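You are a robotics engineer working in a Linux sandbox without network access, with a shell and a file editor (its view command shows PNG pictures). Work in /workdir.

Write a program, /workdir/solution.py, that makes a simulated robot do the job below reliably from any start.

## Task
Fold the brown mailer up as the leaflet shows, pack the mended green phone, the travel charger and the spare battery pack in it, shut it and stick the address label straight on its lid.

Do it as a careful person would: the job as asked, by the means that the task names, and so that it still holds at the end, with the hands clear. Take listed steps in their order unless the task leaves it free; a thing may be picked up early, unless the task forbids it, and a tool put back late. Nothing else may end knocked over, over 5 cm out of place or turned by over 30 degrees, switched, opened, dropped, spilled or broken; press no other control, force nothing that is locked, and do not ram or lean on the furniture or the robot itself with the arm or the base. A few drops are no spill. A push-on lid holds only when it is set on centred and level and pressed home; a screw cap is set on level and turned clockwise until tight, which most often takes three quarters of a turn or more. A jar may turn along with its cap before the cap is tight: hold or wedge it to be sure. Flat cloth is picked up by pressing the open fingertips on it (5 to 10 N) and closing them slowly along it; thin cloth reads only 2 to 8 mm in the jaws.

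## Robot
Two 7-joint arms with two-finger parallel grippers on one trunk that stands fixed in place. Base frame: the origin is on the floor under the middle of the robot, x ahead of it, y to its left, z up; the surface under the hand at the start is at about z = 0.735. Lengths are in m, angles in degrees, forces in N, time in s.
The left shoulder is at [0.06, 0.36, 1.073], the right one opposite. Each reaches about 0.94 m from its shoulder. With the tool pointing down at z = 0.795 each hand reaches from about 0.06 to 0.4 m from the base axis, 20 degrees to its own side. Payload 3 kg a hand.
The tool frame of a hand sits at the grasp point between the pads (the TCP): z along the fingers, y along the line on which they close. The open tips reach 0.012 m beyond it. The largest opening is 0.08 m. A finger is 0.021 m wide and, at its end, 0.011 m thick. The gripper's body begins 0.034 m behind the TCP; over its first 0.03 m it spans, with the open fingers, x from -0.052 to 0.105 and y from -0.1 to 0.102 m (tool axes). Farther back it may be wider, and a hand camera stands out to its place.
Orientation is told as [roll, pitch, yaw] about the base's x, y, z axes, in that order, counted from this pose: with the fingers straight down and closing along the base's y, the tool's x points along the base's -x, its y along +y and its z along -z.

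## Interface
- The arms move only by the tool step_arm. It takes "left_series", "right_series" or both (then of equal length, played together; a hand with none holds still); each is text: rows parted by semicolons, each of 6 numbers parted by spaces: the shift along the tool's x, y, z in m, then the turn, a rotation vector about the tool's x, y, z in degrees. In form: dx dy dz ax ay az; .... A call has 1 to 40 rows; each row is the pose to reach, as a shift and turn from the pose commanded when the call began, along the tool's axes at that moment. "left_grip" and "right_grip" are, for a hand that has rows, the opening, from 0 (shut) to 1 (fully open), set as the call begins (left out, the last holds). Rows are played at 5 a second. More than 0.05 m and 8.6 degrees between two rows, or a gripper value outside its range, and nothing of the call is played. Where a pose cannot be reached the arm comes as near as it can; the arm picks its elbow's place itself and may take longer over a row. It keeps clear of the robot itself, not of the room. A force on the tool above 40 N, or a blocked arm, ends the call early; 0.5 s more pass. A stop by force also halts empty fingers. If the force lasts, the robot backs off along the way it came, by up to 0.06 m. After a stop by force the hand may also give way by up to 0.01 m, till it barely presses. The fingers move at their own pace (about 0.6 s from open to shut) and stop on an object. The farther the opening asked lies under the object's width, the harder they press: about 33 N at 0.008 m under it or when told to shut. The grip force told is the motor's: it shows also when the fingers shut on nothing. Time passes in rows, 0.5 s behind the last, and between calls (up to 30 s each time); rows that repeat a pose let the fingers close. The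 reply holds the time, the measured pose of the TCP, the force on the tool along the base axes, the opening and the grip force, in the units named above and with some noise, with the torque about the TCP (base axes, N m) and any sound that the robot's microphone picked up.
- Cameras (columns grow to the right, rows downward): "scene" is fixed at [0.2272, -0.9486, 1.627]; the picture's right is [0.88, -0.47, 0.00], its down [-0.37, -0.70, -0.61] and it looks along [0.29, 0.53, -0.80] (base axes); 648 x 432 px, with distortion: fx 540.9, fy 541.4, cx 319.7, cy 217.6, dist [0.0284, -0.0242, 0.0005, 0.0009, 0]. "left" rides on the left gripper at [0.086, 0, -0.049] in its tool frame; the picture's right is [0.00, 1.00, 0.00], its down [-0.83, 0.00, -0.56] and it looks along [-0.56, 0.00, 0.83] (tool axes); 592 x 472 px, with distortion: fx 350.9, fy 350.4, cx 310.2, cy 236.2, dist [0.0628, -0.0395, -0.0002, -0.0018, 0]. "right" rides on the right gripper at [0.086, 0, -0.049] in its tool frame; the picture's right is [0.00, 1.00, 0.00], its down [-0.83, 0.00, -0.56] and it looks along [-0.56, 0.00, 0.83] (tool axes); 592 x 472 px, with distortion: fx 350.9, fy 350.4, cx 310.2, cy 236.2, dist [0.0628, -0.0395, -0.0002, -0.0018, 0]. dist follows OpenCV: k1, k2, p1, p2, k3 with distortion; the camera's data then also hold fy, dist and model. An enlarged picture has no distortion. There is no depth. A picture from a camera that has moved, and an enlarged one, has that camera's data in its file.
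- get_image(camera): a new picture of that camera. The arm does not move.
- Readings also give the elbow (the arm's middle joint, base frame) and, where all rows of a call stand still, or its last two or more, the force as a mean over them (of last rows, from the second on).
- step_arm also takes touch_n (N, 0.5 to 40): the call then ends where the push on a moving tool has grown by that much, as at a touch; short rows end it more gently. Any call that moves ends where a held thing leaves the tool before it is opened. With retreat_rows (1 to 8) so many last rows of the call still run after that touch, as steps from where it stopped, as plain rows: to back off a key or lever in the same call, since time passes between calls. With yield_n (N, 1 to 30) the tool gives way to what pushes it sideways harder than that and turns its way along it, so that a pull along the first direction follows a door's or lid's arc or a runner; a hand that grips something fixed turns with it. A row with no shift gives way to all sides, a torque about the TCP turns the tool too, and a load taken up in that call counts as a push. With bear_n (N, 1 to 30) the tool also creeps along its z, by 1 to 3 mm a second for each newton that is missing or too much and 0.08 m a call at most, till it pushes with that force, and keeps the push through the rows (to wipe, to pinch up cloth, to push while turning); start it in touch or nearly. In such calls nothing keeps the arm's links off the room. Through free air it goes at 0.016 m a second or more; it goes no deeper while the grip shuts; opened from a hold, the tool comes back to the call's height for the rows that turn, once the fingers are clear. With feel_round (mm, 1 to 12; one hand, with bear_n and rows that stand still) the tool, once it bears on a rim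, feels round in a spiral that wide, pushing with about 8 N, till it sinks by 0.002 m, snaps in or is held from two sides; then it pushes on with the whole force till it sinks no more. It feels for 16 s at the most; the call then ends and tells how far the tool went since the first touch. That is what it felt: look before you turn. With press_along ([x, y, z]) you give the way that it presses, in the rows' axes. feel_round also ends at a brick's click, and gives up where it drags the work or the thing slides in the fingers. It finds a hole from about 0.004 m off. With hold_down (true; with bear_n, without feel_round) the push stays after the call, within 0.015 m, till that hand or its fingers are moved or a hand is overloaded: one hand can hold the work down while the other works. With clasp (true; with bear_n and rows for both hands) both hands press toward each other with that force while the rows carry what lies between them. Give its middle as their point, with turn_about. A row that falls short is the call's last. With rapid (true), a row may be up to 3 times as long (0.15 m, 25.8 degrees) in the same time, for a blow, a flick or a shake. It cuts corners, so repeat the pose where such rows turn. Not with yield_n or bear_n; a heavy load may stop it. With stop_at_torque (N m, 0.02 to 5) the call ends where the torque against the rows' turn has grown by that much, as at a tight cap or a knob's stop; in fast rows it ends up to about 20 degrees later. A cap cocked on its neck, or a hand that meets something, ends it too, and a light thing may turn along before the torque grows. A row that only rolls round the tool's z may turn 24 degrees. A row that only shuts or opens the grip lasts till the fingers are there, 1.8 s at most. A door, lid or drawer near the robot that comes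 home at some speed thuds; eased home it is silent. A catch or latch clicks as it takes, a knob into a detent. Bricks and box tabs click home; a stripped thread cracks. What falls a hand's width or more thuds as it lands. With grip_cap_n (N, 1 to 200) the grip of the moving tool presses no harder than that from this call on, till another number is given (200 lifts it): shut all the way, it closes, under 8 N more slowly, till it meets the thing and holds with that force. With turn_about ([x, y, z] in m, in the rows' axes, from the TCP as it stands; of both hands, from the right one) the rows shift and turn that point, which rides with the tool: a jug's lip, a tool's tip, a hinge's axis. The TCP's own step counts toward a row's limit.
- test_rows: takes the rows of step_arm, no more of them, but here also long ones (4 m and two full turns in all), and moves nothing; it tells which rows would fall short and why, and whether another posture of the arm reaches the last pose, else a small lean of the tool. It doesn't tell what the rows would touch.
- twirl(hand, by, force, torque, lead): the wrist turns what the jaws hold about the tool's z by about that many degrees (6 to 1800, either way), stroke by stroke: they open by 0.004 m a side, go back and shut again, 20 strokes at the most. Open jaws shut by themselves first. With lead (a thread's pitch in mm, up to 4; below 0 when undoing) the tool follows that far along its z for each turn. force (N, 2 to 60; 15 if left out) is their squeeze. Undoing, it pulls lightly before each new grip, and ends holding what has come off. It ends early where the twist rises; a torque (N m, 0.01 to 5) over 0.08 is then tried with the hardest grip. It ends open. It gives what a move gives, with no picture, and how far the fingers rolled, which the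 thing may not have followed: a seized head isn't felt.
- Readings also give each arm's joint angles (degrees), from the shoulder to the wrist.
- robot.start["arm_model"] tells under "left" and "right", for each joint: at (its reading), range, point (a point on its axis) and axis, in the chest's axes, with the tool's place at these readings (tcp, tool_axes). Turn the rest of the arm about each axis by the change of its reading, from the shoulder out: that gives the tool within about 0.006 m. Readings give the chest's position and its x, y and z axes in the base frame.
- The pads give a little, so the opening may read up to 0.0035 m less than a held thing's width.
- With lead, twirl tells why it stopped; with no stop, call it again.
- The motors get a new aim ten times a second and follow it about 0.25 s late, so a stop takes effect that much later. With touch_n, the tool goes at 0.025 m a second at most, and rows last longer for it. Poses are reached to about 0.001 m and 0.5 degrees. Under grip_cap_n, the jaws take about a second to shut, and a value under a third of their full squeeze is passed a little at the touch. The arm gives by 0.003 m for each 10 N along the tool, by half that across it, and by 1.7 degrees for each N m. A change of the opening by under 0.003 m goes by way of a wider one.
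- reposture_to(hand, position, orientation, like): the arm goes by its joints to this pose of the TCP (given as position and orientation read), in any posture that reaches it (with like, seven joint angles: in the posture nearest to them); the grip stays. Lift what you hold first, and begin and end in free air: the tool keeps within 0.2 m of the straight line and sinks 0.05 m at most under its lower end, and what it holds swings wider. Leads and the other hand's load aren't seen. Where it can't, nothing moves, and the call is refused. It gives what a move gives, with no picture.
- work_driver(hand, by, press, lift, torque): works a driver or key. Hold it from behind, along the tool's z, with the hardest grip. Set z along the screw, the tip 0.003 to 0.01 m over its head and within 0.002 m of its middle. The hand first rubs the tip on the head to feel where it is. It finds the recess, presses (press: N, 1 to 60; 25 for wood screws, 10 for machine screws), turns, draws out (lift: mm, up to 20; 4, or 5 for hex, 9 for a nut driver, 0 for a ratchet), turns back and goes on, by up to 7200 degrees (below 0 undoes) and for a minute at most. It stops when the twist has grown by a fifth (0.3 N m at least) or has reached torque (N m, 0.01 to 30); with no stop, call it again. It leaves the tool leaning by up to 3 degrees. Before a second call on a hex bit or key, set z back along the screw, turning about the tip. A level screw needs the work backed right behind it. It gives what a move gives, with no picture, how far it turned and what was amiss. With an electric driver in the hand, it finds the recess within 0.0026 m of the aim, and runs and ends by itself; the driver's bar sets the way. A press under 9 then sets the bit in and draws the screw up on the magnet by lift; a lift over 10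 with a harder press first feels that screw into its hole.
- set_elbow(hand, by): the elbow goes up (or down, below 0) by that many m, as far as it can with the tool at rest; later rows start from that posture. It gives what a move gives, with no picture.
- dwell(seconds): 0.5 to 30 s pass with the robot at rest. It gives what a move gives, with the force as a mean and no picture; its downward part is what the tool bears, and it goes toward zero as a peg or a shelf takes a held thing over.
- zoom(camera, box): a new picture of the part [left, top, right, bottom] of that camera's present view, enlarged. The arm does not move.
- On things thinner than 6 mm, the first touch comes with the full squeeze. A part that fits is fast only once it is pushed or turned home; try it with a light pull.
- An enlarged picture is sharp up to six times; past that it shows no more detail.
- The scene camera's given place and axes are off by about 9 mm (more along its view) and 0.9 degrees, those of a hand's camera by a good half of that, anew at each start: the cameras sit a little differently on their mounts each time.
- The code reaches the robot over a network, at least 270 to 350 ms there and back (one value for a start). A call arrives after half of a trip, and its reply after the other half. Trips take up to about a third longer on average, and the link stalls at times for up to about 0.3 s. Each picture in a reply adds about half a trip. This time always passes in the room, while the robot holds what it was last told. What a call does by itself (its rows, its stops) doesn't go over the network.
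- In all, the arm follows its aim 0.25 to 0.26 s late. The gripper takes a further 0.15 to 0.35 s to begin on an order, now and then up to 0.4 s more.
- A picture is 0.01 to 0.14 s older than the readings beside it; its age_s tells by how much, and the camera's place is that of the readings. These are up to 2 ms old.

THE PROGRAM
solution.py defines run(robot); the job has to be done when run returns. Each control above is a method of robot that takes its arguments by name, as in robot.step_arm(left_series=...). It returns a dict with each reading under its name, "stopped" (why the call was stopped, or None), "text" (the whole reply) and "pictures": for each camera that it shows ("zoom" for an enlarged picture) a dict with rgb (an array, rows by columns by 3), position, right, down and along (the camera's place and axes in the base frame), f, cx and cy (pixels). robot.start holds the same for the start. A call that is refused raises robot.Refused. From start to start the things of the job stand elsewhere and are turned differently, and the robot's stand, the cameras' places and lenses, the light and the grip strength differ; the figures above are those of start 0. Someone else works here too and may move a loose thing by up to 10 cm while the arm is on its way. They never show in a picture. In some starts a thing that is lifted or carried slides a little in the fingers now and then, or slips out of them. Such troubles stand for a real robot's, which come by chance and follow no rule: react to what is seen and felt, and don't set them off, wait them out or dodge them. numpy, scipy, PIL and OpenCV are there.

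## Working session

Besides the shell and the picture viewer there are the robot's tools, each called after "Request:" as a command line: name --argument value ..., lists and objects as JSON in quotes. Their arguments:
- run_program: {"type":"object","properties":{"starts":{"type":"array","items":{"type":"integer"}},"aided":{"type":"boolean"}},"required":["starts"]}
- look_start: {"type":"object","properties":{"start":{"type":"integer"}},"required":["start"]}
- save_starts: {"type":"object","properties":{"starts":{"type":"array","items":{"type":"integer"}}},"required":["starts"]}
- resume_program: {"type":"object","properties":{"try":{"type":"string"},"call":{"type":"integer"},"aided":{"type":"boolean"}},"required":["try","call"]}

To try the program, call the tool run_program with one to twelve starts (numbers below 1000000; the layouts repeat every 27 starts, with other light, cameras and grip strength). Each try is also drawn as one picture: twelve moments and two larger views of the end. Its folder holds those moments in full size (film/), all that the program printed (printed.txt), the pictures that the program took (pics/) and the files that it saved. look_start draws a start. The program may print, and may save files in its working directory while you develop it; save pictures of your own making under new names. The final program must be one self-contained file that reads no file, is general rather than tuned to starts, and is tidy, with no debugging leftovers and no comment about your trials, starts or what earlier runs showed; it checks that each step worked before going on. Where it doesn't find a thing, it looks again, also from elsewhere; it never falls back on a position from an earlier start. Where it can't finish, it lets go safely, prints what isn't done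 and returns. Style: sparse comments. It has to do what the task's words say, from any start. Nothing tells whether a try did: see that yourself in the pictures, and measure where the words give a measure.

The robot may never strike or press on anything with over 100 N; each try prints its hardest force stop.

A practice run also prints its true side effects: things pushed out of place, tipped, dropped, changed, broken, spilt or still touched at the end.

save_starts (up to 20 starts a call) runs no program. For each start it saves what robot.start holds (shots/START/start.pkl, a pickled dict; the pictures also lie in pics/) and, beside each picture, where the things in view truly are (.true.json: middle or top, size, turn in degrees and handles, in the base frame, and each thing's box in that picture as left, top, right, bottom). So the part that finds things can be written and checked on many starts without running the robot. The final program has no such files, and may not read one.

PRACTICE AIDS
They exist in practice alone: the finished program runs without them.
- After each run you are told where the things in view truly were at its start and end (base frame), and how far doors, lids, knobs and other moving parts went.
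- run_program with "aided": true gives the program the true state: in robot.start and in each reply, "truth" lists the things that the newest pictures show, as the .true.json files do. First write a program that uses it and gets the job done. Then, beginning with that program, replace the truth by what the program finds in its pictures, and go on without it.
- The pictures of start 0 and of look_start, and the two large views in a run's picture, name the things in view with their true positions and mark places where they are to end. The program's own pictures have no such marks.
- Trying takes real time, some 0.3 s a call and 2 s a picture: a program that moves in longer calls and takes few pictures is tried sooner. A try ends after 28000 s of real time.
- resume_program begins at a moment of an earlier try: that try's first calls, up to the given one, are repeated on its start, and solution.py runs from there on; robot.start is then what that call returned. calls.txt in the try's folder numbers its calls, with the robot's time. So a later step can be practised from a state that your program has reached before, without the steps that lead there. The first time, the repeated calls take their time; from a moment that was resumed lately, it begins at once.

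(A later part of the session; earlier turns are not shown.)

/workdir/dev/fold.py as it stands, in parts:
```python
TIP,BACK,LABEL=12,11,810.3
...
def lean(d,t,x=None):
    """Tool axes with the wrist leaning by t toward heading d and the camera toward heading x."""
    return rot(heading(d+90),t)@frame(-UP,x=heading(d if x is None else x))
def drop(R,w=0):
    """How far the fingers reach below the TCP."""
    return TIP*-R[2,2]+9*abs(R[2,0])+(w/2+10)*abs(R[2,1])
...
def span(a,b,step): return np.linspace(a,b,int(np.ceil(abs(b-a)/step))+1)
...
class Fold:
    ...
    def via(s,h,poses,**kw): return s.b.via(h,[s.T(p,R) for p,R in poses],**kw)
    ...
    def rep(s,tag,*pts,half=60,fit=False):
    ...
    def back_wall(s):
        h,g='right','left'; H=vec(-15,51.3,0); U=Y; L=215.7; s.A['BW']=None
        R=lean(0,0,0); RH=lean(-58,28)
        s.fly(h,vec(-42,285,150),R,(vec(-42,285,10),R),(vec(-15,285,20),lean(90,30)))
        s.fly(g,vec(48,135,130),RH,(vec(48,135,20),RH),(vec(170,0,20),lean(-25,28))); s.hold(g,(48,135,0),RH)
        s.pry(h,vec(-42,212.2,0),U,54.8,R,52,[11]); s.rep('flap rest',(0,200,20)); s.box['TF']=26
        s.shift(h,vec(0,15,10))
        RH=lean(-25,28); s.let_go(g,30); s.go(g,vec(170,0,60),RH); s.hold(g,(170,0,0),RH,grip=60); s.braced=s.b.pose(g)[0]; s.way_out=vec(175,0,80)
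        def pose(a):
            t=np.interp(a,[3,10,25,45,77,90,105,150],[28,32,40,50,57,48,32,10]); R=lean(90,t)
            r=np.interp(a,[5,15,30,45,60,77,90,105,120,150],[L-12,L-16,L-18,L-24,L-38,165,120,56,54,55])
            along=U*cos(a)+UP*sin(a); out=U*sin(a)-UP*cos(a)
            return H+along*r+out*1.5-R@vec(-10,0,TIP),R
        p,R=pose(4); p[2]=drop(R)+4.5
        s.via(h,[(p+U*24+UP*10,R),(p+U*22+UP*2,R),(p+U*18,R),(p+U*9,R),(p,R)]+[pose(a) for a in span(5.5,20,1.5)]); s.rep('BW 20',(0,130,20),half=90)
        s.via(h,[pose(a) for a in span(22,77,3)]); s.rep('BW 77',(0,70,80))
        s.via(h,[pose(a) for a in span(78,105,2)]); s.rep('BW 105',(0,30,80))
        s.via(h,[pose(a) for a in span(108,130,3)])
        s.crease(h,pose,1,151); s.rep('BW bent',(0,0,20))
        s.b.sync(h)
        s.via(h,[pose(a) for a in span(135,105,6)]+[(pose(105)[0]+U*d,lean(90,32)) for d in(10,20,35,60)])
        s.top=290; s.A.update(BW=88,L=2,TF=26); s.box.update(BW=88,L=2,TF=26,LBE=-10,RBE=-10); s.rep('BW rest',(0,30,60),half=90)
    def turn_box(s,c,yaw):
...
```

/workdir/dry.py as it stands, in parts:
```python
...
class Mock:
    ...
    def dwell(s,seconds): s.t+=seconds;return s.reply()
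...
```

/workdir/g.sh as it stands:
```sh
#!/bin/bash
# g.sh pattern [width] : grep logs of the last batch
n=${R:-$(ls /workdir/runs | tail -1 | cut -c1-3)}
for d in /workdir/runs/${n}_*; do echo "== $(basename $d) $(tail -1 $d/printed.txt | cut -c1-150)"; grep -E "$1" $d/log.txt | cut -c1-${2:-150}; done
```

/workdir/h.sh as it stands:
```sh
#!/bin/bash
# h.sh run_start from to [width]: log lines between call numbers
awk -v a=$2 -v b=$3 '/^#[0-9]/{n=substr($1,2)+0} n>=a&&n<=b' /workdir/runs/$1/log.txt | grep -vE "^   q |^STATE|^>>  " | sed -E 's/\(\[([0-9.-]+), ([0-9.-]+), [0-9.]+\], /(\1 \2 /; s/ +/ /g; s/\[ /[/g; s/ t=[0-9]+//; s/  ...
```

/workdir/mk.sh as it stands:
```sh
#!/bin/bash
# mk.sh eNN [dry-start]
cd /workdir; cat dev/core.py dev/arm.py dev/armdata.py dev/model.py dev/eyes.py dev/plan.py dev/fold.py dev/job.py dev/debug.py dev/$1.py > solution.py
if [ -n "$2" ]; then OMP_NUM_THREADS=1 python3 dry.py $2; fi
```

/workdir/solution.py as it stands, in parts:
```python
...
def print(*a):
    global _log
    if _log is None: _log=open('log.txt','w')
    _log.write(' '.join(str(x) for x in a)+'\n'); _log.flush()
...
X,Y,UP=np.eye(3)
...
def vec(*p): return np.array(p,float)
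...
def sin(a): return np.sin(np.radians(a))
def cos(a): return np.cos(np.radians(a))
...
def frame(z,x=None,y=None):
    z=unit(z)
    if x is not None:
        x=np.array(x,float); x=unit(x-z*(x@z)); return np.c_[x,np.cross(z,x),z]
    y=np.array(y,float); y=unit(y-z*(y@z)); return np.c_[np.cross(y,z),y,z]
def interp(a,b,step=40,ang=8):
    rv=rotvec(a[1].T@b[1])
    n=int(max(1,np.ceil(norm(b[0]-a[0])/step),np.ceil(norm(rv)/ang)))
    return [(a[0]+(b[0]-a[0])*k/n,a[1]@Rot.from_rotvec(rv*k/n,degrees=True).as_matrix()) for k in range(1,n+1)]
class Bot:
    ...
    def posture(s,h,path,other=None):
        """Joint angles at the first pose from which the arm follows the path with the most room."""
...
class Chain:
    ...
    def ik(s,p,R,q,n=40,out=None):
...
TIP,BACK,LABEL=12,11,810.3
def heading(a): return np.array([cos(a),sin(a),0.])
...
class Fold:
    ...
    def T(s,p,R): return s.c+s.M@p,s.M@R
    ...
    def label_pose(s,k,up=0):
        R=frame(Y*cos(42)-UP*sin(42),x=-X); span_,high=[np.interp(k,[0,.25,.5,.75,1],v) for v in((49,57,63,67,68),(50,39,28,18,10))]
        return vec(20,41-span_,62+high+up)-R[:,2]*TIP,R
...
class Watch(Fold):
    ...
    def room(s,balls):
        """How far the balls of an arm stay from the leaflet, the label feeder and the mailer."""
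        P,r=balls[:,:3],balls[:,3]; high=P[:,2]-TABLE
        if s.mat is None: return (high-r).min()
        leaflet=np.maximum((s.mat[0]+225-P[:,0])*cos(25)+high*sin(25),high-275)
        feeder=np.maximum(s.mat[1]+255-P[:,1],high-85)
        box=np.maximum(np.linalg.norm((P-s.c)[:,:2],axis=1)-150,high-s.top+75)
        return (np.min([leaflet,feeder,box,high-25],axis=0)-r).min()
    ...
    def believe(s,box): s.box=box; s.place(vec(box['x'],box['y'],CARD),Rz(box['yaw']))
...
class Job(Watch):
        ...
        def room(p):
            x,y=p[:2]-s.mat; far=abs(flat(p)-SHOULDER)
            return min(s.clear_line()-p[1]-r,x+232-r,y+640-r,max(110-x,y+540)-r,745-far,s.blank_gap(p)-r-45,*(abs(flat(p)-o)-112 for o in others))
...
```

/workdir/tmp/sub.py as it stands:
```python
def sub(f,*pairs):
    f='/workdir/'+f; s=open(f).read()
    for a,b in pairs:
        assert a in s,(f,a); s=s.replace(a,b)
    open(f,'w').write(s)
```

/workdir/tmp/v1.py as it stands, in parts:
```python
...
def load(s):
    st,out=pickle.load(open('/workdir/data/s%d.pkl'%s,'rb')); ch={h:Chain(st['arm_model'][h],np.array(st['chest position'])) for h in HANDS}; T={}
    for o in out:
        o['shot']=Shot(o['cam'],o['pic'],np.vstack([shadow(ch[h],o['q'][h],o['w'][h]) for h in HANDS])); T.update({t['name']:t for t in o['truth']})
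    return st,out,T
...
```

View /workdir/runs/093_start13/film.png

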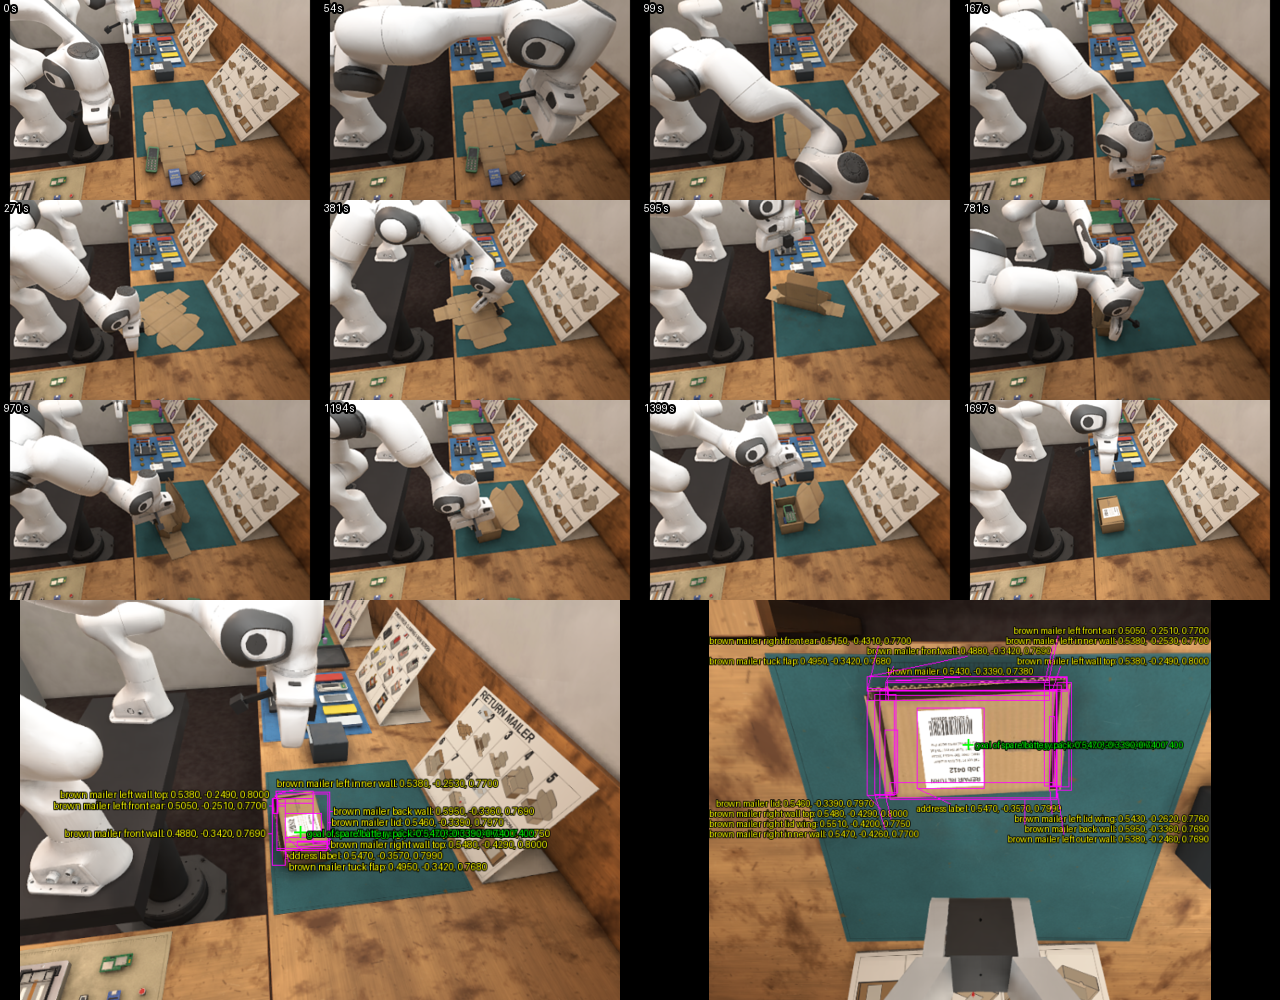

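```bash
cd /workdir; cat > tmp/off.py <<'E'
"""offline helper: G = solution namespace, job(start) = Job on a still robot"""
import sys,pickle,json,os,numpy as np
os.chdir('/workdir/tmp')
G={};exec(open('/workdir/solution.py').read(),G);G['print']=lambda *a:None
globals().update({k:v for k,v in G.items() if k not in('print',) and not k.startswith('__')})
def job(S=0):
    class R:
        class Refused(Exception): pass
        start=pickle.load(open('/workdir/shots/%d/start.pkl'%S,'rb'));_n=0
    return Job(R())
def trace(b,h,path,q):
    ch=b.chain[h]; out=[]
    for a,c in zip([path[0]]+path,path):
        worst=(99,0);err=0
        for w in interp(a,c,60,15):
            q,e=ch.ik(*w,q,n=10); room=np.minimum(q-ch.lim[:,0],ch.lim[:,1]-q); worst=min(worst,(room.min(),room.argmin()+1)); err=max(err,e)
        out.append('%.0f@%d%s'%(*worst,' E%.0f'%err if err>1 else ''))
    return out,q.round()
E
cat > tmp/l1.py <<'E'
from off import *
s=job(1);b=s.b;print(b.chain['left'].lim)
for L,box in(((522,14),(545,-340,-82)),((620,22),(550,-345,-85)),((535,-33),(518,-347,-82)),((573,14),(516,-345,-83)),((625,17),(545,-335,-87)),((423,15),(510,-340,-85)),((475,-85),(510,-340,-85))):
    s.believe(dict(x=box[0],y=box[1],yaw=box[2]));L=vec(*L,LABEL);F=heading(0)
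    R=frame(F*cos(42)-UP*sin(42),x=np.cross(UP,F)); P=lambda d,z:(L+F*(d-40)+UP*z,R)
    path=[P(-50,60),P(0,8),P(-35,100),s.T(*s.label_pose(0,90)),s.T(*s.label_pose(1))]
    print(L,box)
    for sc,q in b.posture('left',path)[:3]: print('  %.0f'%sc,q.round(),*trace(b,'left',path,q))
E
cd tmp; python3 l1.py
```

```text
[[-164.  164.]
 [ -99.   99.]
 [-164.  164.]
 [   6.  174.]
 [-164.  164.]
 [ -33.  179.]
 [-209.  119.]]
[522.   14.  810.3] (545, -340, -82)
  -100 [  48.   12.    0.  141. -104.   35.   53.] ['33@4', '38@4', '33@4', '14@4 E5', '10@2 E11'] [ 70.  89. -21.  20. -29.  64.   1.]
  -107 [ -26.   41.   75.  144. -116.   68.   41.] ['30@4', '34@4', '31@4', '13@4 E5', '2@2 E11'] [  57.   97.   80.   17. -132.   77.    2.]
  -117 [ -12.   23.   61.  142. -110.   52.   47.] ['32@4', '36@4', '33@4', '12@4 E6', '4@2 E13'] [  58.   95.   62.   17. -114.   75.    3.]
[620.   22.  810.3] (550, -345, -85)
  -80 [  38.   20.    0.  129. -108.   29.   48.] ['45@4', '50@5', '46@4', '16@4 E3', '16@2 E10'] [ 71.  83. -18.  31. -33.  57.   2.]
  -98 [ -26.   44.   67.  132. -120.   60.   33.] ['42@4', '37@5', '42@5', '15@2 E4', '2@2 E10'] [  54.   97.   85.   21. -137.   76.    1.]
  -109 [  -7.   28.   47.  131. -114.   45.   41.] ['43@4', '43@5', '44@4', '14@4 E4', '6@2 E12'] [  57.   93.   53.   19. -106.   72.    3.]
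[535.  -33.  810.3] (518, -347, -82)
  -57 [ 50.  17.   0. 133. -98.  35.  49.] ['41@4', '45@4', '41@4', '19@4', '10@2 E7'] [ 70.  89.  -9.  18. -41.  67.   3.]
  -65 [ -16.   43.   70.  136. -114.   68.   39.] ['38@4', '42@5', '39@4', '17@2', '3@2 E7'] [  60.   96.   70.   15. -122.   77.    4.]
  -70 [   1.   26.   51.  134. -106.   52.   45.] ['40@4', '44@4', '40@4', '18@4', '5@2 E8'] [  62.   94.   49.   14. -100.   75.    4.]
[573.   14.  810.3] (516, -345, -83)
  -52 [  43.   16.    0.  134. -106.   32.   51.] ['40@4', '45@4', '40@4', '31@2', '14@2'] [ 66.  85.   7.  25. -59.  67.   7.]
  -52 [  -8.   26.   53.  136. -112.   48.   44.] ['38@4', '42@4', '39@4', '24@2', '10@2 E1'] [  58.   89.   47.   24. -100.   75.    8.]
  -54 [ -25.   43.   71.  138. -118.   64.   37.] ['36@4', '38@5', '37@4', '21@2', '7@2 E1'] [  56.   92.   59.   25. -112.   77.    7.]
[625.   17.  810.3] (545, -335, -87)
  -70 [  38.   21.    0.  127. -108.   29.   47.] ['47@4', '51@5', '47@4', '35@2', '23@2'] [ 61.  76.  10.  42. -66.  59.  10.]
  -71 [  -6.   28.   46.  129. -113.   45.   40.] ['45@4', '43@5', '46@4', '28@2', '17@2'] [ 49.  82.  43.  41. -98.  69.  11.]
  -72 [ -24.   44.   66.  131. -120.   60.   32.] ['43@4', '37@5', '43@5', '23@2', '13@2'] [  46.   86.   56.   42. -111.   74.   10.]
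[423.   15.  810.3] (510, -340, -85)
  -48 [ 59.   5.   1. 151. -96.  41.  57.] ['23@4', '27@4', '22@4', '32@4', '25@2'] [ 66.  74.   4.  45. -60.  60.  13.]
  -48 [ -16.   21.   77.  152. -102.   58.   54.] ['22@4', '25@4', '22@4', '16@3', '15@3'] [-98. -77. 149.  48. -22.  51.   4.]
  -48 [ -23.   40.   84.  153. -109.   76.   49.] ['21@4', '24@4', '21@4', '26@2', '16@2'] [  48.   83.   53.   44. -107.   77.   14.]
[475.  -85.  810.3] (510, -340, -85)
  -47 [ 61.  18.   0. 132. -88.  41.  47.] ['42@4', '46@4', '42@4', '38@2', '25@2'] [ 66.  74.   3.  45. -59.  60.  13.]
  -48 [ 14.  27.  49. 132. -98.  57.  47.] ['42@4', '45@4', '42@4', '31@2', '19@2'] [ 52.  80.  40.  44. -95.  72.  15.]
  -48 [  -3.   44.   69.  133. -107.   74.   43.] ['41@4', '44@4', '42@4', '26@2', '15@2'] [  48.   84.   54.   44. -108.   77.   14.]
```

```bash
cd /workdir; for n in 16 2; do echo == $n; grep -n "TROUBLE" -B14 -A3 runs/093_start$n/log.txt | grep -v "   q \|STATE" | cut -d- -f2- | sed -E 's/ +/ /g; s/\[ /[/g; s/ t=[0-9]+//' | cut -c1-200 | awk '/TROUBLE/{c++} c<2' | tail -24; done
```

```text
== 16
#301 r [-87.4 -11.6 38.1] err [2.6 -1.6 10.3] 1.2 F [6.2 1.3 25.1] w 9.1 g 88 heard: click
#302 r [-87.4 -12.2 37.2] err [2.6 -2.2 12.2] 1.9 F [4.4 7.6 31.7] w 9.2 g 88 
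#303 r [-88.6 -11.7 38.7] err [1.4 -1.7 2.9] 0.6 F [3.7 -1.1 8.2] w 15.1 g 89 
#304 r [-88.6 -13.2 36.4] err [1.4 -3.2 10.6] 2.1 F [2.3 4.7 28.6] w 15.1 g 88 
#305 r [-82.5 -29.3 83.2] err [7.5 8.1 -17.8] 0.7 F [0.6 0.1 0.7] w 15.1 g 87 stopped in row 2 (left hand): the force on the tool passed its limit at 40 N (the readings are from after the stop); the c
360:>> TROUBLE stopped in row 2 (left hand): the force on the tool passed its limit at 40 N (the readings are from after the stop); the commanded pose is now the measured one
#306 r [-83.2 -29.3 82.7] err [-0.7 -0. -0.5] 0.2 F [0. -0.1 -0. ] w 29.5 g 87 
#307 r [-84.4 -45.3 129.2] err [-2. 0.9 -1. ] 0.2 F [-0.4 0.7 0.8] w 29.5 g 108 
#308 r [-82.4 -47. 290.9] err [2. -1.7 0.9] 0.1 F [-1.8 -0.4 0.6] w 29.5 g 222 
-
#349 r [-88.9 -11.4 38.1] err [1.1 -1.4 10.3] 1.2 F [1.6 5.6 24.8] w 9.5 g 89 
#350 r [-88.9 -12.2 37.3] err [1.1 -2.2 12.4] 1.9 F [2.5 9.4 33.1] w 9.5 g 89 
#351 r [-89.4 -11.7 38.6] err [0.6 -1.7 2.8] 0.5 F [1.4 -1.5 5.2] w 15.2 g 89 
#352 r [-88.8 -13. 36.7] err [1.2 -3. 10.9] 2.1 F [2.1 5.3 25.7] w 15.2 g 89 
#353 r [-88.4 -12.8 45.1] err [1.6 -2.8 0.3] 2.0 F [5.7 -2.1 -1.9] w 9.1 g 88 
#354 r [-89.1 -12.5 37.3] err [0.9 -2.5 9.5] 1.4 F [3. 5.1 23.8] w 9.4 g 89 
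#355 r [-89.1 -12.9 36.6] err [0.9 -2.9 12.1] 2.0 F [2.3 5.7 30.8] w 9.4 g 89 
#356 r [-89.8 -12. 38.5] err [0.2 -2. 2.7] 0.5 F [2.2 -2.9 4.9] w 15.5 g 91 
#357 r [-89.7 -12.6 36.6] err [0.3 -2.6 10.8] 2.1 F [0.2 4.9 25.7] w 15.5 g 90 
#358 r [-88.6 -11.9 44.5] err [1.4 -1.9 -0.3] 1.8 F [4. -1.8 -1.8] w 9.1 g 88 
#359 r [-89.3 -11.8 37.6] err [0.7 -1.8 9.8] 1.4 F [2.1 5.5 24.6] w 9.4 g 89 
#360 r [-89.2 -12.1 37.3] err [0.8 -2.1 12.5] 1.6 F [0.6 8.3 29.8] w 9.4 g 90 
#361 r [-89.7 -12.3 38.1] err [0.3 -2.3 2.3] 0.7 F [2.1 -0.2 7.5] w 15.6 g 89 
#362 r [-89.8 -13.4 36.2] err [0.2 -3.4 10.4] 2.2 F [1.4 3.7 28. ] w 15.6 g 89 
== 2
#492 r [92.9 -9.9 30. ] err [2.9 0.1 9.9] 0.5 F [4.9 -5.9 20.6] w 9.2 g 62 heard: click
#493 r [93. -9.8 28.9] err [3. 0.2 12.8] 0.6 F [5.3 -5.1 26.9] w 9.2 g 62 
#494 r [89.9 -9.7 30.6] err [-0.1 0.3 2.5] 0.3 F [1.8 -0. 2.7] w 15.5 g 60 
#495 r [90. -9.9 28.2] err [-0. 0.1 10.1] 0.8 F [2.5 -5.2 21.6] w 15.4 g 61 
#496 r [88.9 -12.5 34.4] err [-1.1 3.1 -63.6] 0.9 F [-0.3 0.7 0.8] w 15.3 g 58 stopped in row 2 (left hand): the force on the tool passed its limit at 40 N (the readings are from after the stop); the 
587:>> TROUBLE stopped in row 2 (left hand): the force on the tool passed its limit at 40 N (the readings are from after the stop); the commanded pose is now the measured one
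#497 r [89.3 -11.6 31.7] err [0.4 0.9 -2.7] 0.1 F [-0.1 0.1 -0.1] w 29.2 g 59 
#498 r [90.1 -14.5 81.6] err [1.4 0.8 -2.7] 0.1 F [0.1 -0.2 0.4] w 29.2 g 54 
#499 r [88.8 -13.8 290.6] err [-1.3 0.7 0.6] 0.0 F [0.2 -0. -0.1] w 29.2 g 166 
-
#537 r [92.8 -9.9 28.7] err [2.8 0.1 8.6] 0.9 F [5.6 -4.5 20.4] w 9.0 g 63 
#538 r [92.7 -9.6 28.5] err [2.7 0.4 12.4] 0.7 F [4.6 -8.9 29.6] w 9.0 g 62 
#539 r [90.6 -9.6 30. ] err [0.6 0.4 1.9] 0.3 F [2.6 0.8 4.2] w 15.3 g 59 
#540 r [91. -10. 28.1] err [1. -0. 10.] 0.8 F [2.1 -7.9 24.3] w 15.3 g 61 
#541 r [91.8 -9.9 35.1] err [1.8 0.1 -2. ] 1.1 F [5.3 1.6 -4.7] w 9.3 g 60 
#542 r [92.7 -9.2 29.1] err [2.7 0.8 9. ] 0.6 F [6. -2.5 19.4] w 9.2 g 63 
#543 r [92.6 -9. 28.7] err [2.6 1. 12.6] 0.5 F [3.9 -4.4 28.2] w 9.2 g 62 
#544 r [90.4 -10.1 29.9] err [0.4 -0.1 1.8] 0.4 F [1.8 1.9 4.8] w 15.3 g 60 
#545 r [90.8 -10.1 28.2] err [0.8 -0.1 10.1] 0.8 F [3. -6.8 22.5] w 15.3 g 61 
#546 r [92.1 -10.2 35.6] err [2.1 -0.2 -1.5] 1.1 F [6.1 1.4 -4.6] w 9.2 g 60 
#547 r [92.9 -9.7 28.9] err [2.9 0.3 8.8] 0.5 F [5.6 -5.7 20.4] w 9.4 g 62 
#548 r [92.9 -9.5 28.7] err [2.9 0.5 12.6] 0.4 F [6. -6.2 28.8] w 9.4 g 63 
#549 r [91.4 -9.6 30. ] err [1.4 0.4 1.9] 0.4 F [3. 0.4 6.3] w 15.2 g 61 
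#550 r [91.7 -9.7 28.1] err [1.7 0.3 10. ] 0.7 F [5.5 -5.3 22.7] w 15.2 g 61 
```

```bash
cd /workdir; grep -n "STEP raising the back" runs/093_start3/log.txt; awk '/STEP raising the back/{f=1} f' runs/093_start3/log.txt | grep -v "   q \|STATE" | sed -E 's/ +/ /g; s/\[ /[/g; s/ t=[0-9]+//' | cut -c1-170 | head -64 | tail -48; R=093 ./g.sh "^   wall" | tr '\n' ' ' | sed 's/==/\n/g; s/   wall//g' | cut -c1-200
```

```text
174:>> STEP raising the back wall at time 329.6
#169 l [48.9 134.8 23.1] err [0.9 -0.2 -0.7] 0.1 F [-0.4 0.5 -0.2] w 69.4 g 109 
#170 l [47.8 134.3 17. ] err [-0.2 -0.7 9.2] 0.2 F [-0.4 0.2 0.3] w 69.4 g 113 touch
#171 l [47.7 134.4 16.6] err [-0.3 -0.6 -0.4] 0.3 F [7.1 -5. 18.2] w 69.4 g 112 
#172 l [47.7 134.2 16.5] err [-3.2 1.3 -0.1] 1.0 F [2.3 0.6 29.5] w 69.4 g 113 
#173 r [-42.5 285.1 13.9] err [-0.5 1.1 -0.6] 0.3 F [-0. -0.1 0.1] w 0.1 g 59 
#174 r [-42.2 283.7 12.5] err [-0.2 -0.3 -0.2] 0.3 F [0. -0.2 0. ] w 0.1 g 59 
#175 r [-41.7 283.5 12. ] err [0.3 -0.5 -0.1] 0.3 F [0.1 -0.1 0.2] w 0.1 g 57 
#176 r [-40.2 276.2 12.6] err [1.8 3.8 0.5] 0.2 F [-0.7 0.9 -0.8] w 0.1 g 53 touch
#177 r [-40.9 279. 12.4] err [1.1 0.3 0.3] 0.3 F [0.5 -0.4 0.1] w 0.1 g 55 
#178 r [-41. 278.8 11.5] err [1. 0.1 0.4] 0.3 F [0.1 -0.1 0. ] w 0.1 g 54 
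#179 r [-41. 276.1 10.7] err [1. 0.4 -0.4] 0.3 F [1.8 2.3 0.6] w 0.1 g 53 
#180 r [-41.1 275.8 10.9] err [0.9 3. -0.2] 0.3 F [1.1 6.4 -0.6] w 0.1 g 53 
#181 r [-42. 274.6 11. ] err [-0. 3.7 -0.1] 0.3 F [0.5 8.8 -0.1] w 0.1 g 53 
#182 r [-42.3 274.4 11. ] err [-0.3 4.3 -0.1] 0.3 F [0.2 10.1 -0.1] w 0.1 g 53 
#183 r [-42.3 273.4 16.3] err [-0.3 3.6 -0.3] 0.3 F [-2.5 10.9 -1. ] w 0.1 g 53 
#184 r [-42.6 251.2 55.4] err [-0.6 2.1 1.1] 0.1 F [-1.1 7.4 4.7] w 0.1 g 51 
#185 r [-41.7 288.7 18.6] err [0.3 -1. 0.6] 0.3 F [-0.4 -0.8 0.4] w 0.1 g 62 
#186 r [-41.8 304.4 27.6] err [0.2 -0.3 -0.4] 0.4 F [0.3 -0.6 0.3] w 0.1 g 74 
#187 l [51.2 132.4 48.4] err [3.8 -1.1 -20.1] 1.1 F [0.3 0.4 0.6] w 69.4 g 75 
#188 l [169.1 -0.3 57.1] err [-0.9 -0.3 -2.9] 0.1 F [-0.3 0.1 0.7] w 69.4 g 246 
#189 l [170.8 -0.8 20.1] err [0.8 -0.8 -3.7] 0.1 F [-0.2 1. 0.2] w 60.4 g 256 
#190 l [169. -0.3 17.1] err [-1. -0.3 9.3] 0.1 F [-0.1 -0.7 -0.2] w 60.4 g 254 touch
#191 l [168.9 0.2 16.4] err [-1.1 0.2 -0.7] 0.2 F [4.1 -5. 20.2] w 60.4 g 255 
#192 l [168.9 0.1 16.4] err [-2.8 2.1 0. ] 0.6 F [-0.4 -2.5 29.7] w 60.4 g 254 
#193 r [-14.6 255.2 69.4] err [0.4 1.2 -0.7] 0.3 F [-1.5 2. -1.2] w 0.1 g 240 
#194 r [-12.9 106. 159. ] err [2.1 0.6 0.4] 0.5 F [-2.8 1.8 3.2] w 0.1 g 160 
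#195 r [-13.5 52.7 62. ] err [1.5 -0.4 2.6] 0.4 F [0. 0.8 8.4] w 0.1 g 80 
#196 r [-13.1 30.4 56. ] err [1.9 -0.6 5.5] 0.4 F [1.7 -1.2 12.5] w 0.1 g 62 
#197 r [-13. 21.4 49.1] err [2. 1.8 6.9] 0.3 F [6.3 5.9 19.5] w 0.1 g 55 
 wall 138.5
#198 r [-13.5 19.3 48.2] err [1.5 2.4 8.6] 0.6 F [6.3 11.4 23.1] w 0.1 g 54 
 wall 140.6
#199 r [-13.7 19.9 46.9] err [1.3 5. 10.5] 0.5 F [7.9 12.7 27.5] w 0.1 g 53 
 wall 141.3
#200 r [-14.8 17.7 45.5] err [0.2 4.5 12.5] 0.8 F [6.8 14.9 32.1] w 0.1 g 53 
 wall 143.8
#201 r [-12.8 110.3 46.6] err [2.2 -2.7 -12.8] 1.0 F [-0.3 -1.3 0.8] w 0.1 g 122 
#202 l [170.4 -1.7 22.5] err [1.4 -1.9 -15.8] 0.8 F [-0.1 -0.4 0.4] w 60.4 g 123 
#203 l [176.2 3.4 79.4] err [1.2 3.4 -0.6] 0.1 F [-0.7 0.1 0. ] w 60.4 g 132 
#204 l [175.6 -0.7 291.7] err [0.6 -0.7 1.7] 0.1 F [0.8 0.2 -0.1] w 60.4 g 172 
#205 l [332.8 -392.4 291.6] err [0.2 -0.2 0.1] 0.1 F [0.1 0.2 -0.3] w 60.4 g 523 
#206 r [-13.8 110.2 276.5] err [1.2 -2.9 -13.5] 1.0 F [0.2 -0.6 -0.4] w 0.1 g 472 
#207 r [21.1 -11.3 302.1] err [-0. 0.1 -0.8] 0.1 F [-0. 0.6 0.4] w 0.1 g 290 
 support 0.75 221
 support 0.74 233
 support 0.74 233
 support 0.74 233
>> = BW=12 FW=70 L=88 LFE=-10 LLW=-13 RLW=-11 TF=20 ([0.592, -0.228, 0.738], 161.0, 0)

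 093_start0   141.7  144.5  147.0  150.2  151.4  140.3  142.7  145.5  148.7  150.7 
 093_start1   141.3  145.2  149.0  150.2  151.1  141.6  145.0  147.3  149.7  151.3 
 093_start10   142.2  145.3  147.9  151.2  140.2  143.9  146.5  149.6  150.8 
 093_start13   d=np.degrees(d);d*=min(1,15/np.abs(d).max())  141.7  145.5  148.6  150.6  141.4  144.4  147.2  150.0  151.1 
 093_start16   142.0  146.5  149.6  151.3  141.7  145.3  147.5  150.5 
 093_start18   141.2  144.5  148.2  150.0  151.6  141.4  144.9  147.6  150.1  151.2 
 093_start2   142.4  145.8  148.9  150.9  140.1  143.8  146.7  149.7  151.0 
 093_start3   141.9  144.9  148.6  150.1  151.1  138.5  140.6  141.3  143.8 
 093_start5   142.0  144.7  148.1  150.2  141.5  144.9  147.6  150.5 
 093_start6   140.9  144.4  147.2  150.5  141.8  144.9  148.0  150.2 
 093_start7   d=np.degrees(d);d*=min(1,15/np.abs(d).max())  142.9  147.1  150.3  140.8  143.8  147.1  149.6  151.1 
 093_start9   142.2  145.9  149.1  151.2  142.2  145.1  147.9  150.3 
```

```bash
cd /workdir; for n in 0 1 10 13 16 18 2 5 6 7 9; do echo == $n; awk '/STEP raising the back/{f=1} /STEP folding/{f=0} f' runs/093_start$n/log.txt | grep "^#" | sed -E 's/ +/ /g; s/\[ /[/g; s/ t=[0-9]+//; s/ w .*//' | awk '/ l \[1[67].*F \[.* (2[5-9]|3[0-9])\./{f=1;next} f&&c<5{print;c++}' | cut -d' ' -f3- | sed -E 's/err \[[^]]*\] [0-9.]+//' | tr '\n' '|'; echo; done; ./h.sh 093_start3 207 260 150 | grep -v "^#.* l " | head -50
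```

```text
== 0
[-14.8 255.1 70.7]  F [0.3 -0.4 -0.2]|[-14.6 107.5 161. ]  F [1.4 3. 2.6]|[-15.2 54.8 61.6]  F [0.7 3.3 3. ]|[-14.4 32. 52.9]  F [0.5 1.8 1.9]|[-15. 21.4 46.7]  F [2.7 6.8 8.1]|
== 1
[-14.2 254.5 71.4]  F [-0.2 0.7 -0.5]|[-15.1 105.8 158.5]  F [0.8 1.7 1.6]|[-15.7 55.2 59.5]  F [-0.1 2.6 1.1]|[-15.3 31.9 51.7]  F [0.8 2.7 0.4]|[-14.8 21.1 45.2]  F [2.6 6. 7. ]|
== 10
[-14.5 254. 71.3]  F [0.5 0.4 -0.3]|[-13.1 105.8 160. ]  F [-1.7 1. 2. ]|[-13.3 54.9 59.4]  F [-0.3 3. 0.7]|[-15.1 32.7 51.2]  F [-1.3 1.4 1.5]|[-14.3 22.7 45.7]  F [-2.1 4.9 6.9]|
== 13
[-14. 253.7 69.2]  F [0.1 1.5 -0.7]|[-13.6 104.3 160.1]  F [0.4 2.2 2.8]|[-12.6 52.3 59.8]  F [-2.6 3.1 1.3]|[-12.6 30.5 51.5]  F [1.5 0.9 2. ]|[-12.6 20.8 45.7]  F [7.1 8. 7.9]|
== 16
[-15.9 254.5 70.8]  F [-0. 0.6 -0.2]|[-16.1 105.7 159.3]  F [1.2 2.5 2.6]|[-17.4 52.4 59.4]  F [-1. 2.3 1.2]|[-15.5 30.4 51.8]  F [1.1 1.3 0.7]|[-16.3 19.7 46.3]  F [1.3 4.1 7.4]|
== 18
[-14.9 254.1 68.6]  F [0.4 1.3 -0.6]|[-15.1 105.9 158.5]  F [-1.2 1.4 0.2]|[-15.2 54.3 59. ]  F [-1.8 3. 1.4]|[-15. 31.6 50.4]  F [1. 1.6 1.4]|[-15. 22.1 44.6]  F [3.1 7.5 7.3]|
== 2
[-14.8 255.6 69.2]  F [1.1 0.5 -1. ]|[-14.7 106.9 158.7]  F [-1. 2. 0.7]|[-13.9 55.1 59.5]  F [0.8 2.6 2.1]|[-14.6 32.2 51.9]  F [-0.9 1.8 2.1]|[-13.8 23. 45.6]  F [1.7 7.8 7.8]|
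== 5
[-15.1 253.2 69.6]  F [0.2 0.9 -0.4]|[-13.3 103.1 159.7]  F [-2.1 1.2 1.1]|[-13.2 52.1 60.2]  F [1. 2.6 1.9]|[-14. 29.6 51.4]  F [-1.3 1.7 2.9]|[-13.9 21. 45.5]  F [2.9 7.9 8.7]|
== 6
[-15.7 253.7 69.7]  F [-0.4 -0.5 -0.6]|[-15.5 106.3 158.2]  F [-1.7 1.7 1.3]|[-14.5 53.1 59.1]  F [-0.2 1.8 1.5]|[-14.8 31.7 50.4]  F [-1.4 3.2 0.1]|[-14.8 22. 44.3]  F [4.8 10.6 8.8]|
== 7
[-13.2 254.9 71.2]  F [-0.1 0.2 -0.6]|[-13.8 106.8 159.9]  F [0.8 0.9 1.1]|[-14.2 55.2 59.5]  F [-0.2 3.1 0.4]|[-14.1 31.6 52.4]  F [-0.5 2.7 1.6]|[-13.8 21.9 45.6]  F [0.7 7.7 6.6]|
== 9
[-15.7 253.6 69.5]  F [-0.1 1.2 -0.4]|[-15. 105.2 157.8]  F [0.5 1.8 1. ]|[-15. 53.6 59.4]  F [-0.9 3.2 2.1]|[-15.5 30.3 50.3]  F [-0.2 1.9 1. ]|[-15.6 21.3 44.4]  F [2.7 7.9 8.5]|
 support 0.75 221
 support 0.74 233
 support 0.74 233
 support 0.74 233
>> = BW=12 FW=70 L=88 LFE=-10 LLW=-13 RLW=-11 TF=20 (0.592 -0.228 161.0, 0)
>> SEE WRONG inspect #209 [590.8 -228.8] 160.5 err [0.4 0.4] -0.5 BW=32/12 FW=70/70 L=2/88
>> AGAIN raising the back wall
>> TROUBLE stopped in row 3 (left hand): the force on the tool passed its limit at 43 N (the readings are from after the stop); the commanded pose is 
 support 0.85 275
 support 0.85 275
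 support 0.85 275
 support 0.85 275
>> = BW=14 FW=70 L=89 LLW=-13 RLW=-11 TF=27 (0.592 -0.228 160.0, 0)
>> SEE WRONG inspect #225 [590.5 -228.6] 160.4 err [0.1 -0.1] 0.4 BW=4/14 FW=71/70 L=89/89
>> AGAIN raising the back wall
#251 r [-41.5 280.8 11.4] err [0.5 -3.2 0.4] 0.3 F [0.2 0.1 -0.1] w 0.2 
```

```bash
cd /workdir; grep -H "^>> BW \(20\|77\|105\|bent\|rest\)" runs/0[6-9]*/log.txt | sed -E 's/runs\///; s/\/log.txt:>>//; s/\(\[.*//; s/ (LFE|RFE|LBE|RBE|LLW|RLW|TF|FW)=-?[0-9]+//g' | awk '{k=$1; $1=""; a[k]=a[k] " |" $0} END{for(k in a) print k, a[k]}' | sort | tail -22; R=093 ./g.sh "^>> SEE.*BW=(8|9)[0-9]/.* L=" 200 | awk '/==/{print;c=0;next} c++<1' | grep -o "== .*start[0-9]*\|BW=.*" | paste - - | cut -c1-100
```

```text
063_start7  | BW 20 L=7 | BW 77 BW=69 L=11 | BW 105 BW=105 | BW bent BW=158 L=-13 | BW rest BW=147 L=4
064_start7  | BW 20 L=7 | BW 77 BW=68 L=12 | BW 105 BW=106 | BW bent BW=150 L=-6 | BW rest BW=139 L=4 ROW=-1
092_start4  | BW 20 L=7 | BW 77 BW=69 L=10 | BW 105 BW=102 | BW bent BW=149 L=-4 | BW rest BW=138
092_start6  | BW 20 L=8 | BW 77 BW=69 L=11 | BW 105 BW=105 | BW bent BW=152 L=-6 | BW rest BW=145 L=4
092_start7  | BW 20 L=7 | BW 77 BW=68 L=11 | BW 105 BW=101 | BW bent BW=150 L=-6 | BW rest BW=138 L=3
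== 093_start0	BW=88/88 FW=85/84 L=1/2
== 093_start1	BW=87/86 FW=85/85 L=1/2
== 093_start10	BW=87/87 FW=85/85 L=2/2
== 093_start13	BW=87/88 FW=84/84 L=1/2
== 093_start16	BW=85/85 FW=84/84 L=2/1
== 093_start18	BW=88/87 FW=84/84 L=1/2
== 093_start2	BW=88/88 FW=84/85 L=1/2
== 093_start3	== 093_start5
BW=86/86 FW=85/85 L=2/1	== 093_start6
BW=87/86 FW=85/85 L=1/1	== 093_start7
BW=88/88 FW=84/85 L=2/2	== 093_start9
BW=85/86 FW=85/85 L=2/1	
```

```bash
cd /workdir; awk '/STEP raising the back/{f=1} f' runs/093_start3/log.txt | grep "SEE" | head -2; sed -n '190,196p' runs/093_start3/calls.txt | cut -c1-120; grep -n STATE runs/093_start3/log.txt | cut -c1-900 | tail -1; cat dev/e27.py
```

```text
>> SEE inspect #164 [ 590.2 -238.7] 157.9 err [0.2 0.2] -0.1 FW=85/84
>> SEE WRONG inspect #209 [ 590.8 -228.8] 160.5 err [0.4 0.4] -0.5 BW=32/12 FW=70/70 L=2/88
190 412.1 s step_arm
191 414.3 s step_arm
192 420.6 s step_arm
193 425.4 s step_arm
194 429.3 s step_arm
195 431.9 s step_arm
196 434.8 s step_arm
173:STATE {'box': {'x': (522.6673568141802), 'y': (-272.96187600086006), 'yaw': (-183.24486992072963), ('right', 0): (0.22131837596180148), ('right', 1): (0.7345191015836586), ('right', 2): (0.021889593090276827), ('right', 3): (-1.2764105801171168), ('right', 4): (-0.5995466580602697), ('right', 5): (-5.196556222588055), 'card': np.array([0.749 , 0.6359, 0.5016]), 'FW': (87.53185731530992), 'LFE': (-10.650795284704854), 'RFE': (-9.429988112918775)}, 'items': {'battery': np.array([ 594., -840.,   72.]), 'charger': np.array([ 527.8929, -716.749 ,   84.5   ]), 'phone': np.array([ 474. , -860. ,  -87.5])}, 'mat': np.array([ 634., -310.]), 'label': (np.array([578.0024,  12.9084, 810.3   ]), (1.5)), 'top': 150, 'braced': None, 'way_out': None, 'clicked': False, 'bias': np.array([-1.6144,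 -0.8687]), 'matched': True, 'off': np.array([0.5304, 1.3736, 0.    ])}
def extra(s,i):
    if i!=1: return
    b=s.b; s.fly('right',vec(0,150,40),lean(0,0,0),grip=0); s.touch('right',-UP*22,6,3); s.touch('right',-UP*8,4,.5); b.shift('right',0,hold=4); print('>> Z right',s.at('right'),s.F('right')); s.shift('right',vec(0,150,200))
    s.fly('left',vec(40,0,40),lean(0,0,0),grip=0); s.touch('left',-UP*22,6,3); s.touch('left',-UP*8,4,.5); b.shift('left',0,hold=4); print('>> Z left',s.at('left'),s.F('left')); s.shift('left',UP*150,grip=80)
    shots=[]
    for a,off,d in((180,20,330),(130,25,330),(65,25,300),(-130,10,300),(130,25,220)):
        try: b.fly('left',[view(s.c+s.M@vec(0,20,0),a,off,d)]); shots.append(s.snap('left'))
        except Trouble as e: print(e)
    box=refine(shots,s.box,POSE|{('left',k):v for (_,k),v in MOUNT.items()},(8,6,4,2,1,1))
    print('>> LEFT',len(shots),vec(box['x']-s.box['x'],box['y']-s.box['y'],box['yaw']-s.box['yaw']),support(shots,box),np.array([box['left',k] for k in range(6)]))
def run(robot): drive(robot,2,extra=extra)
```

```bash
cd /workdir; cat > dev/e28.py <<'E'
def run(robot):
    s=Job(robot); s.step=9; s.believe(dict(x=590.2,y=-238.7,yaw=157.9)); h='right'; H=vec(-15,51.3,0); U=Y; L=215.7
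    def pose(a):
        t=np.interp(a,[3,10,25,45,77,90,105,150],[28,32,40,50,57,48,32,10]); R=lean(90,t)
        r=np.interp(a,[5,15,30,45,60,77,90,105,120,150],[L-12,L-16,L-18,L-24,L-38,165,120,56,54,55])
        along=U*cos(a)+UP*sin(a); out=U*sin(a)-UP*cos(a)
        return H+along*r+out*1.5-R@vec(-10,0,TIP),R
    p,R=pose(4); p[2]=drop(R)+4.5
    s.via(h,[(p+U*24+UP*10,R),(p+U*22+UP*2,R),(p+U*18,R),(p+U*9,R),(p,R)]+[pose(a) for a in span(5.5,20,1.5)]); s.rep('BW 20',(0,130,20),half=90)
    for a,e in((22,31),(34,43),(46,55),(58,67),(70,77)):
        s.via(h,[pose(v) for v in span(a,e,3)]); s.rep('BW %d'%e,(0,100,60),half=90)
E
./mk.sh e28
```

```text
(no output)
```

Request:
resume_program --try "093_start3" --call 191 --aided true

```text
start 3: the program ran to its end; ended at 423 s after 13 calls; force stops 0; side effects: pk box flap is still touched; pk box right side is still touched; pk box right inner is still touched; picture: runs/094_start3/film.png
truly, at the start (base frame, m): brown mailer middle [0.608, -0.251, 0.738], turned 135.0 degrees; mended green phone middle [0.678, -0.736, 0.743], turned 92.0 degrees; brown mailer inside top [0.605, -0.254, 0.74], turned 135.0 degrees; travel charger middle [0.537, -0.718, 0.745], turned -96.0 degrees; spare battery pack middle [0.502, -0.609, 0.743], turned -108.0 degrees; address label middle [0.58, 0.013, 0.81], turned -89.0 degrees; label feeder middle [0.623, 0.014, 0.772], turned -89.0 degrees; brown mailer tuck flap middle [0.438, -0.419, 0.738], turned to -0.0 degrees (shut 90.0, open 0.0); brown mailer right front ear middle [0.586, -0.114, 0.738], turned to -0.0 degrees (shut 90.0, open 0.0); brown mailer lid middle [0.493, -0.365, 0.738], turned to -0.0 degrees (shut 90.0, open 0.0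); brown mailer left lid wing middle [0.566, -0.439, 0.738], turned to 0.0 degrees (shut 90.0, open 0.0); pressure plate middle [0.705, 0.17, 0.749], turned -90.0 degrees; thumb nut middle [0.565, 0.155, 0.744], turned 90.0 degrees; brown mailer front wall middle [0.666, -0.193, 0.738], turned to 0.0 degrees (shut 90.0, open 0.0); brown mailer right outer wall middle [0.52, -0.163, 0.738], turned to -0.0 degrees (shut 90.0, open 0.0); brown mailer right lid wing middle [0.419, -0.291, 0.738], turned to 0.0 degrees (shut 90.0, open 0.0)
truly, at the end (base frame, m): brown mailer middle [0.58, -0.232, 0.738], turned 159.0 degrees; travel charger middle [0.537, -0.718, 0.745], turned -96.0 degrees; spare battery pack middle [0.598, -0.841, 0.743], turned -108.0 degrees; address label middle [0.58, 0.013, 0.81], turned -89.0 degrees; brown mailer tuck flap middle [0.546, -0.318, 0.896], turned to 36.0 degrees (shut 90.0, open 0.0); brown mailer right outer wall middle [0.465, -0.187, 0.738], turned to -0.1 degrees (shut 90.0, open 0.0); brown mailer right front ear middle [0.497, -0.137, 0.767], turned to -9.3 degrees (shut 90.0, open 0.0); brown mailer lid middle [0.542, -0.329, 0.823], turned to 52.0 degrees (shut 90.0, open 0.0); brown mailer left lid wing middle [0.639, -0.367, 0.823], turned to 0.4 degrees (shut 90.0, open 0.0); brown mailer back wall middle [0.552, -0.304, 0.756], turned to 34.9 degrees (shut 90.0, open 0.0); brown mailer front wall middle [0.6, -0.181, 0.769], turned to 84.1 degrees (shut 90.0, open 0.0); brown mailer left back ear middle [0.657, -0.344, 0.755], turned to 0.3 degrees (shut 90.0, open 0.0); brown mailer left outer wall middle [0.695, -0.278, 0.739], turned to 0.2 degrees (shut 90.0, open 0.0); brown mailer left front ear middle [0.706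, -0.219, 0.767], turned to -9.3 degrees (shut 90.0, open 0.0); brown mailer left wall top middle [0.727, -0.29, 0.739], turned to -0.0 degrees (shut 90.0, open 0.0); brown mailer left inner wall middle [0.758, -0.302, 0.739], turned to 0.0 degrees (shut 90.0, open 0.0)
truly, parts that move: brown mailer tuck flap turns from 90 (shut) to 0 (open) degrees: -0 at the start, -0 to 53.9 on the way, 36 at the end; brown mailer right front ear turns from 90 (shut) to 0 (open) degrees: -0 at the start, -26.1 to 0.1 on the way, -9.3 at the end; brown mailer lid turns from 90 (shut) to 0 (open) degrees: -0 at the start, -0 to 52 on the way, 52 at the end; brown mailer left lid wing turns from 90 (shut) to 0 (open) degrees: 0 at the start, 0 to 0.4 on the way, 0.4 at the end; brown mailer front wall turns from 90 (shut) to 0 (open) degrees: 0 at the start, -0.1 to 147.9 on the way, 84.1 at the end; brown mailer right outer wall turns from 90 (shut) to 0 (open) degrees: -0 at the start, -0.2 to 4.2 on the way, -0.1 at the end; brown mailer right lid wing turns from 90 (shut) to 0 (open) degrees: 0 at the start, 0 to 0.4 on the way, 0.4 at the end; brown mailer back wall turns from 90 (shut) to 0 (open) degrees: -0 at the start, -0.1 to 39.7 on the way, 34.9 at the end
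```

```bash
cd /workdir; cut -c1-150 runs/094*/log.txt; ls runs/094*/pics | tail -8
```

```text
#3 t=411 r [-15.  254.7  69.9] err [-0.   0.6 -0.2] 0.2 F [ 0.  1. -1.] w 0.0 g 239 
>> BW 20 FW=84 L=7 TF=32 ([0.58, -0.232, 0.739], 158.0, 0)
#5 t=414 r [-15.2 237.4 101.8] err [-0.2  0.7 -0.5] 0.3 F [ 0.5  1.4 -1.2] w 0.0 g 235 
>> BW 31 FW=84 L=12 ROW=4 TF=33 ([0.58, -0.232, 0.746], 158.0, 4)
#7 t=416 r [-15.3 208.3 130.6] err [-0.3 -0.4  0.1] 0.4 F [-0.4  0.8 -0.6] w 0.0 g 223 
>> BW 43 FW=84 L=13 ROW=3 TF=33 ([0.58, -0.232, 0.743], 158.0, 3)
#9 t=418 r [-15.3 173.7 149.5] err [-0.3  1.   1.5] 0.1 F [-1.3  2.6  1.4] w 0.0 g 206 
>> BW 55 BW=40 L=14 TF=36 ([0.58, -0.232, 0.738], 158.0, 0)
#11 t=420 r [-15.5 137.9 157.1] err [-0.5  2.3  0.2] 0.4 F [-1.4  3.7  3.7] w 0.0 g 185 
>> BW 67 BW=38 L=31 TF=45 ([0.58, -0.232, 0.738], 159.0, 0)
#13 t=422 r [-15.  105.1 158.4] err [-0.  -0.3 -0.2] 0.1 F [-1.8  1.1  2.2] w 0.0 g 159 
>> BW 77 BW=35 L=52 TF=36 ([0.58, -0.232, 0.738], 159.0, 0)
238_zoom.json
238_zoom.png
240_zoom.json
240_zoom.png
242_zoom.json
242_zoom.png
244_zoom.json
244_zoom.png
```

```bash
cd /workdir; cat > tmp/p.py <<'E'
from sub import sub
sub('dev/fold.py',("""s.braced=s.b.pose(g)[0]; s.way_out=vec(175,0,80)
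        def pose(a):
            t=np.interp(a,[3,10,25,45,77,90,105,150],[28,32,40,50,57,48,32,10]); R=lean(90,t)
            r=np.interp(a,[5,15,30,45,60,77,90,105,120,150],[L-12,L-16,L-18,L-24,L-38,165,120,56,54,55])
            along=U*cos(a)+UP*sin(a); out=U*sin(a)-UP*cos(a)
            return H+along*r+out*1.5-R@vec(-10,0,TIP),R
        p,R=pose(4); p[2]=drop(R)+4.5
        s.via(h,[(p+U*24+UP*10,R),(p+U*22+UP*2,R),(p+U*18,R),(p+U*9,R),(p,R)]+[pose(a) for a in span(5.5,20,1.5)]); s.rep('BW 20',(0,130,20),half=90)
        s.via(h,[pose(a) for a in span(22,77,3)]); s.rep('BW 77',(0,70,80))
        s.via(h,[pose(a) for a in span(78,105,2)]); s.rep('BW 105',(0,30,80))
""","""s.braced=s.b.pose(g)[0]; s.way_out=vec(175,0,80)
        s.swing_back_wall()
    def swing_back_wall(s):
        h='right'; H=vec(-15,51.3,0); U=Y
        def touching(a,r,t):
            R=lean(90,t); return H+(U*cos(a)+UP*sin(a))*r+(U*sin(a)-UP*cos(a))*1.5-R@vec(-10,0,TIP),R
        flap=lambda a:touching(a,np.interp(a,[5,15,30,115],[204,200,197,192]),np.interp(a,[3,10,25,45,80,115],[28,32,40,50,50,35]))
        pose=lambda a:touching(a,np.interp(a,[40,60,77,90,105,120,150],[150,145,128,98,56,54,55]),np.interp(a,[40,77,90,105,150],[56,55,46,32,10]))
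        p,R=flap(4); p[2]=drop(R)+4.5
        s.via(h,[(p+U*24+UP*10,R),(p+U*22+UP*2,R),(p+U*18,R),(p+U*9,R),(p,R)]+[flap(a) for a in span(5.5,20,1.5)]); s.rep('BW 20',(0,130,20),half=90)
        s.via(h,[flap(a) for a in span(22,70,3)]); s.rep('!BW 70',(0,70,80),half=90)
        s.via(h,[flap(a) for a in span(73,115,3)]); s.rep('!BW 115',(0,30,80),half=90)
        s.via(h,[flap(a) for a in span(108,42,7)]+[pose(40)]); s.rep('!BW 40',(0,70,80),half=90)
        s.via(h,[pose(a) for a in span(44,77,4)]+[pose(a) for a in span(79,105,2)]); s.rep('!BW 105',(0,30,80))
"""))
E
PYTHONPATH=tmp python3 tmp/p.py
cat > dev/e28.py <<'E'
def run(robot):
    s=Job(robot); s.step=9; s.believe(dict(x=590.2,y=-238.7,yaw=157.9)); s.swing_back_wall(); s.b.r.dwell(seconds=10); s.rep('end',(0,30,60),half=90)
E
./mk.sh e28
```

```text
(no output)
```

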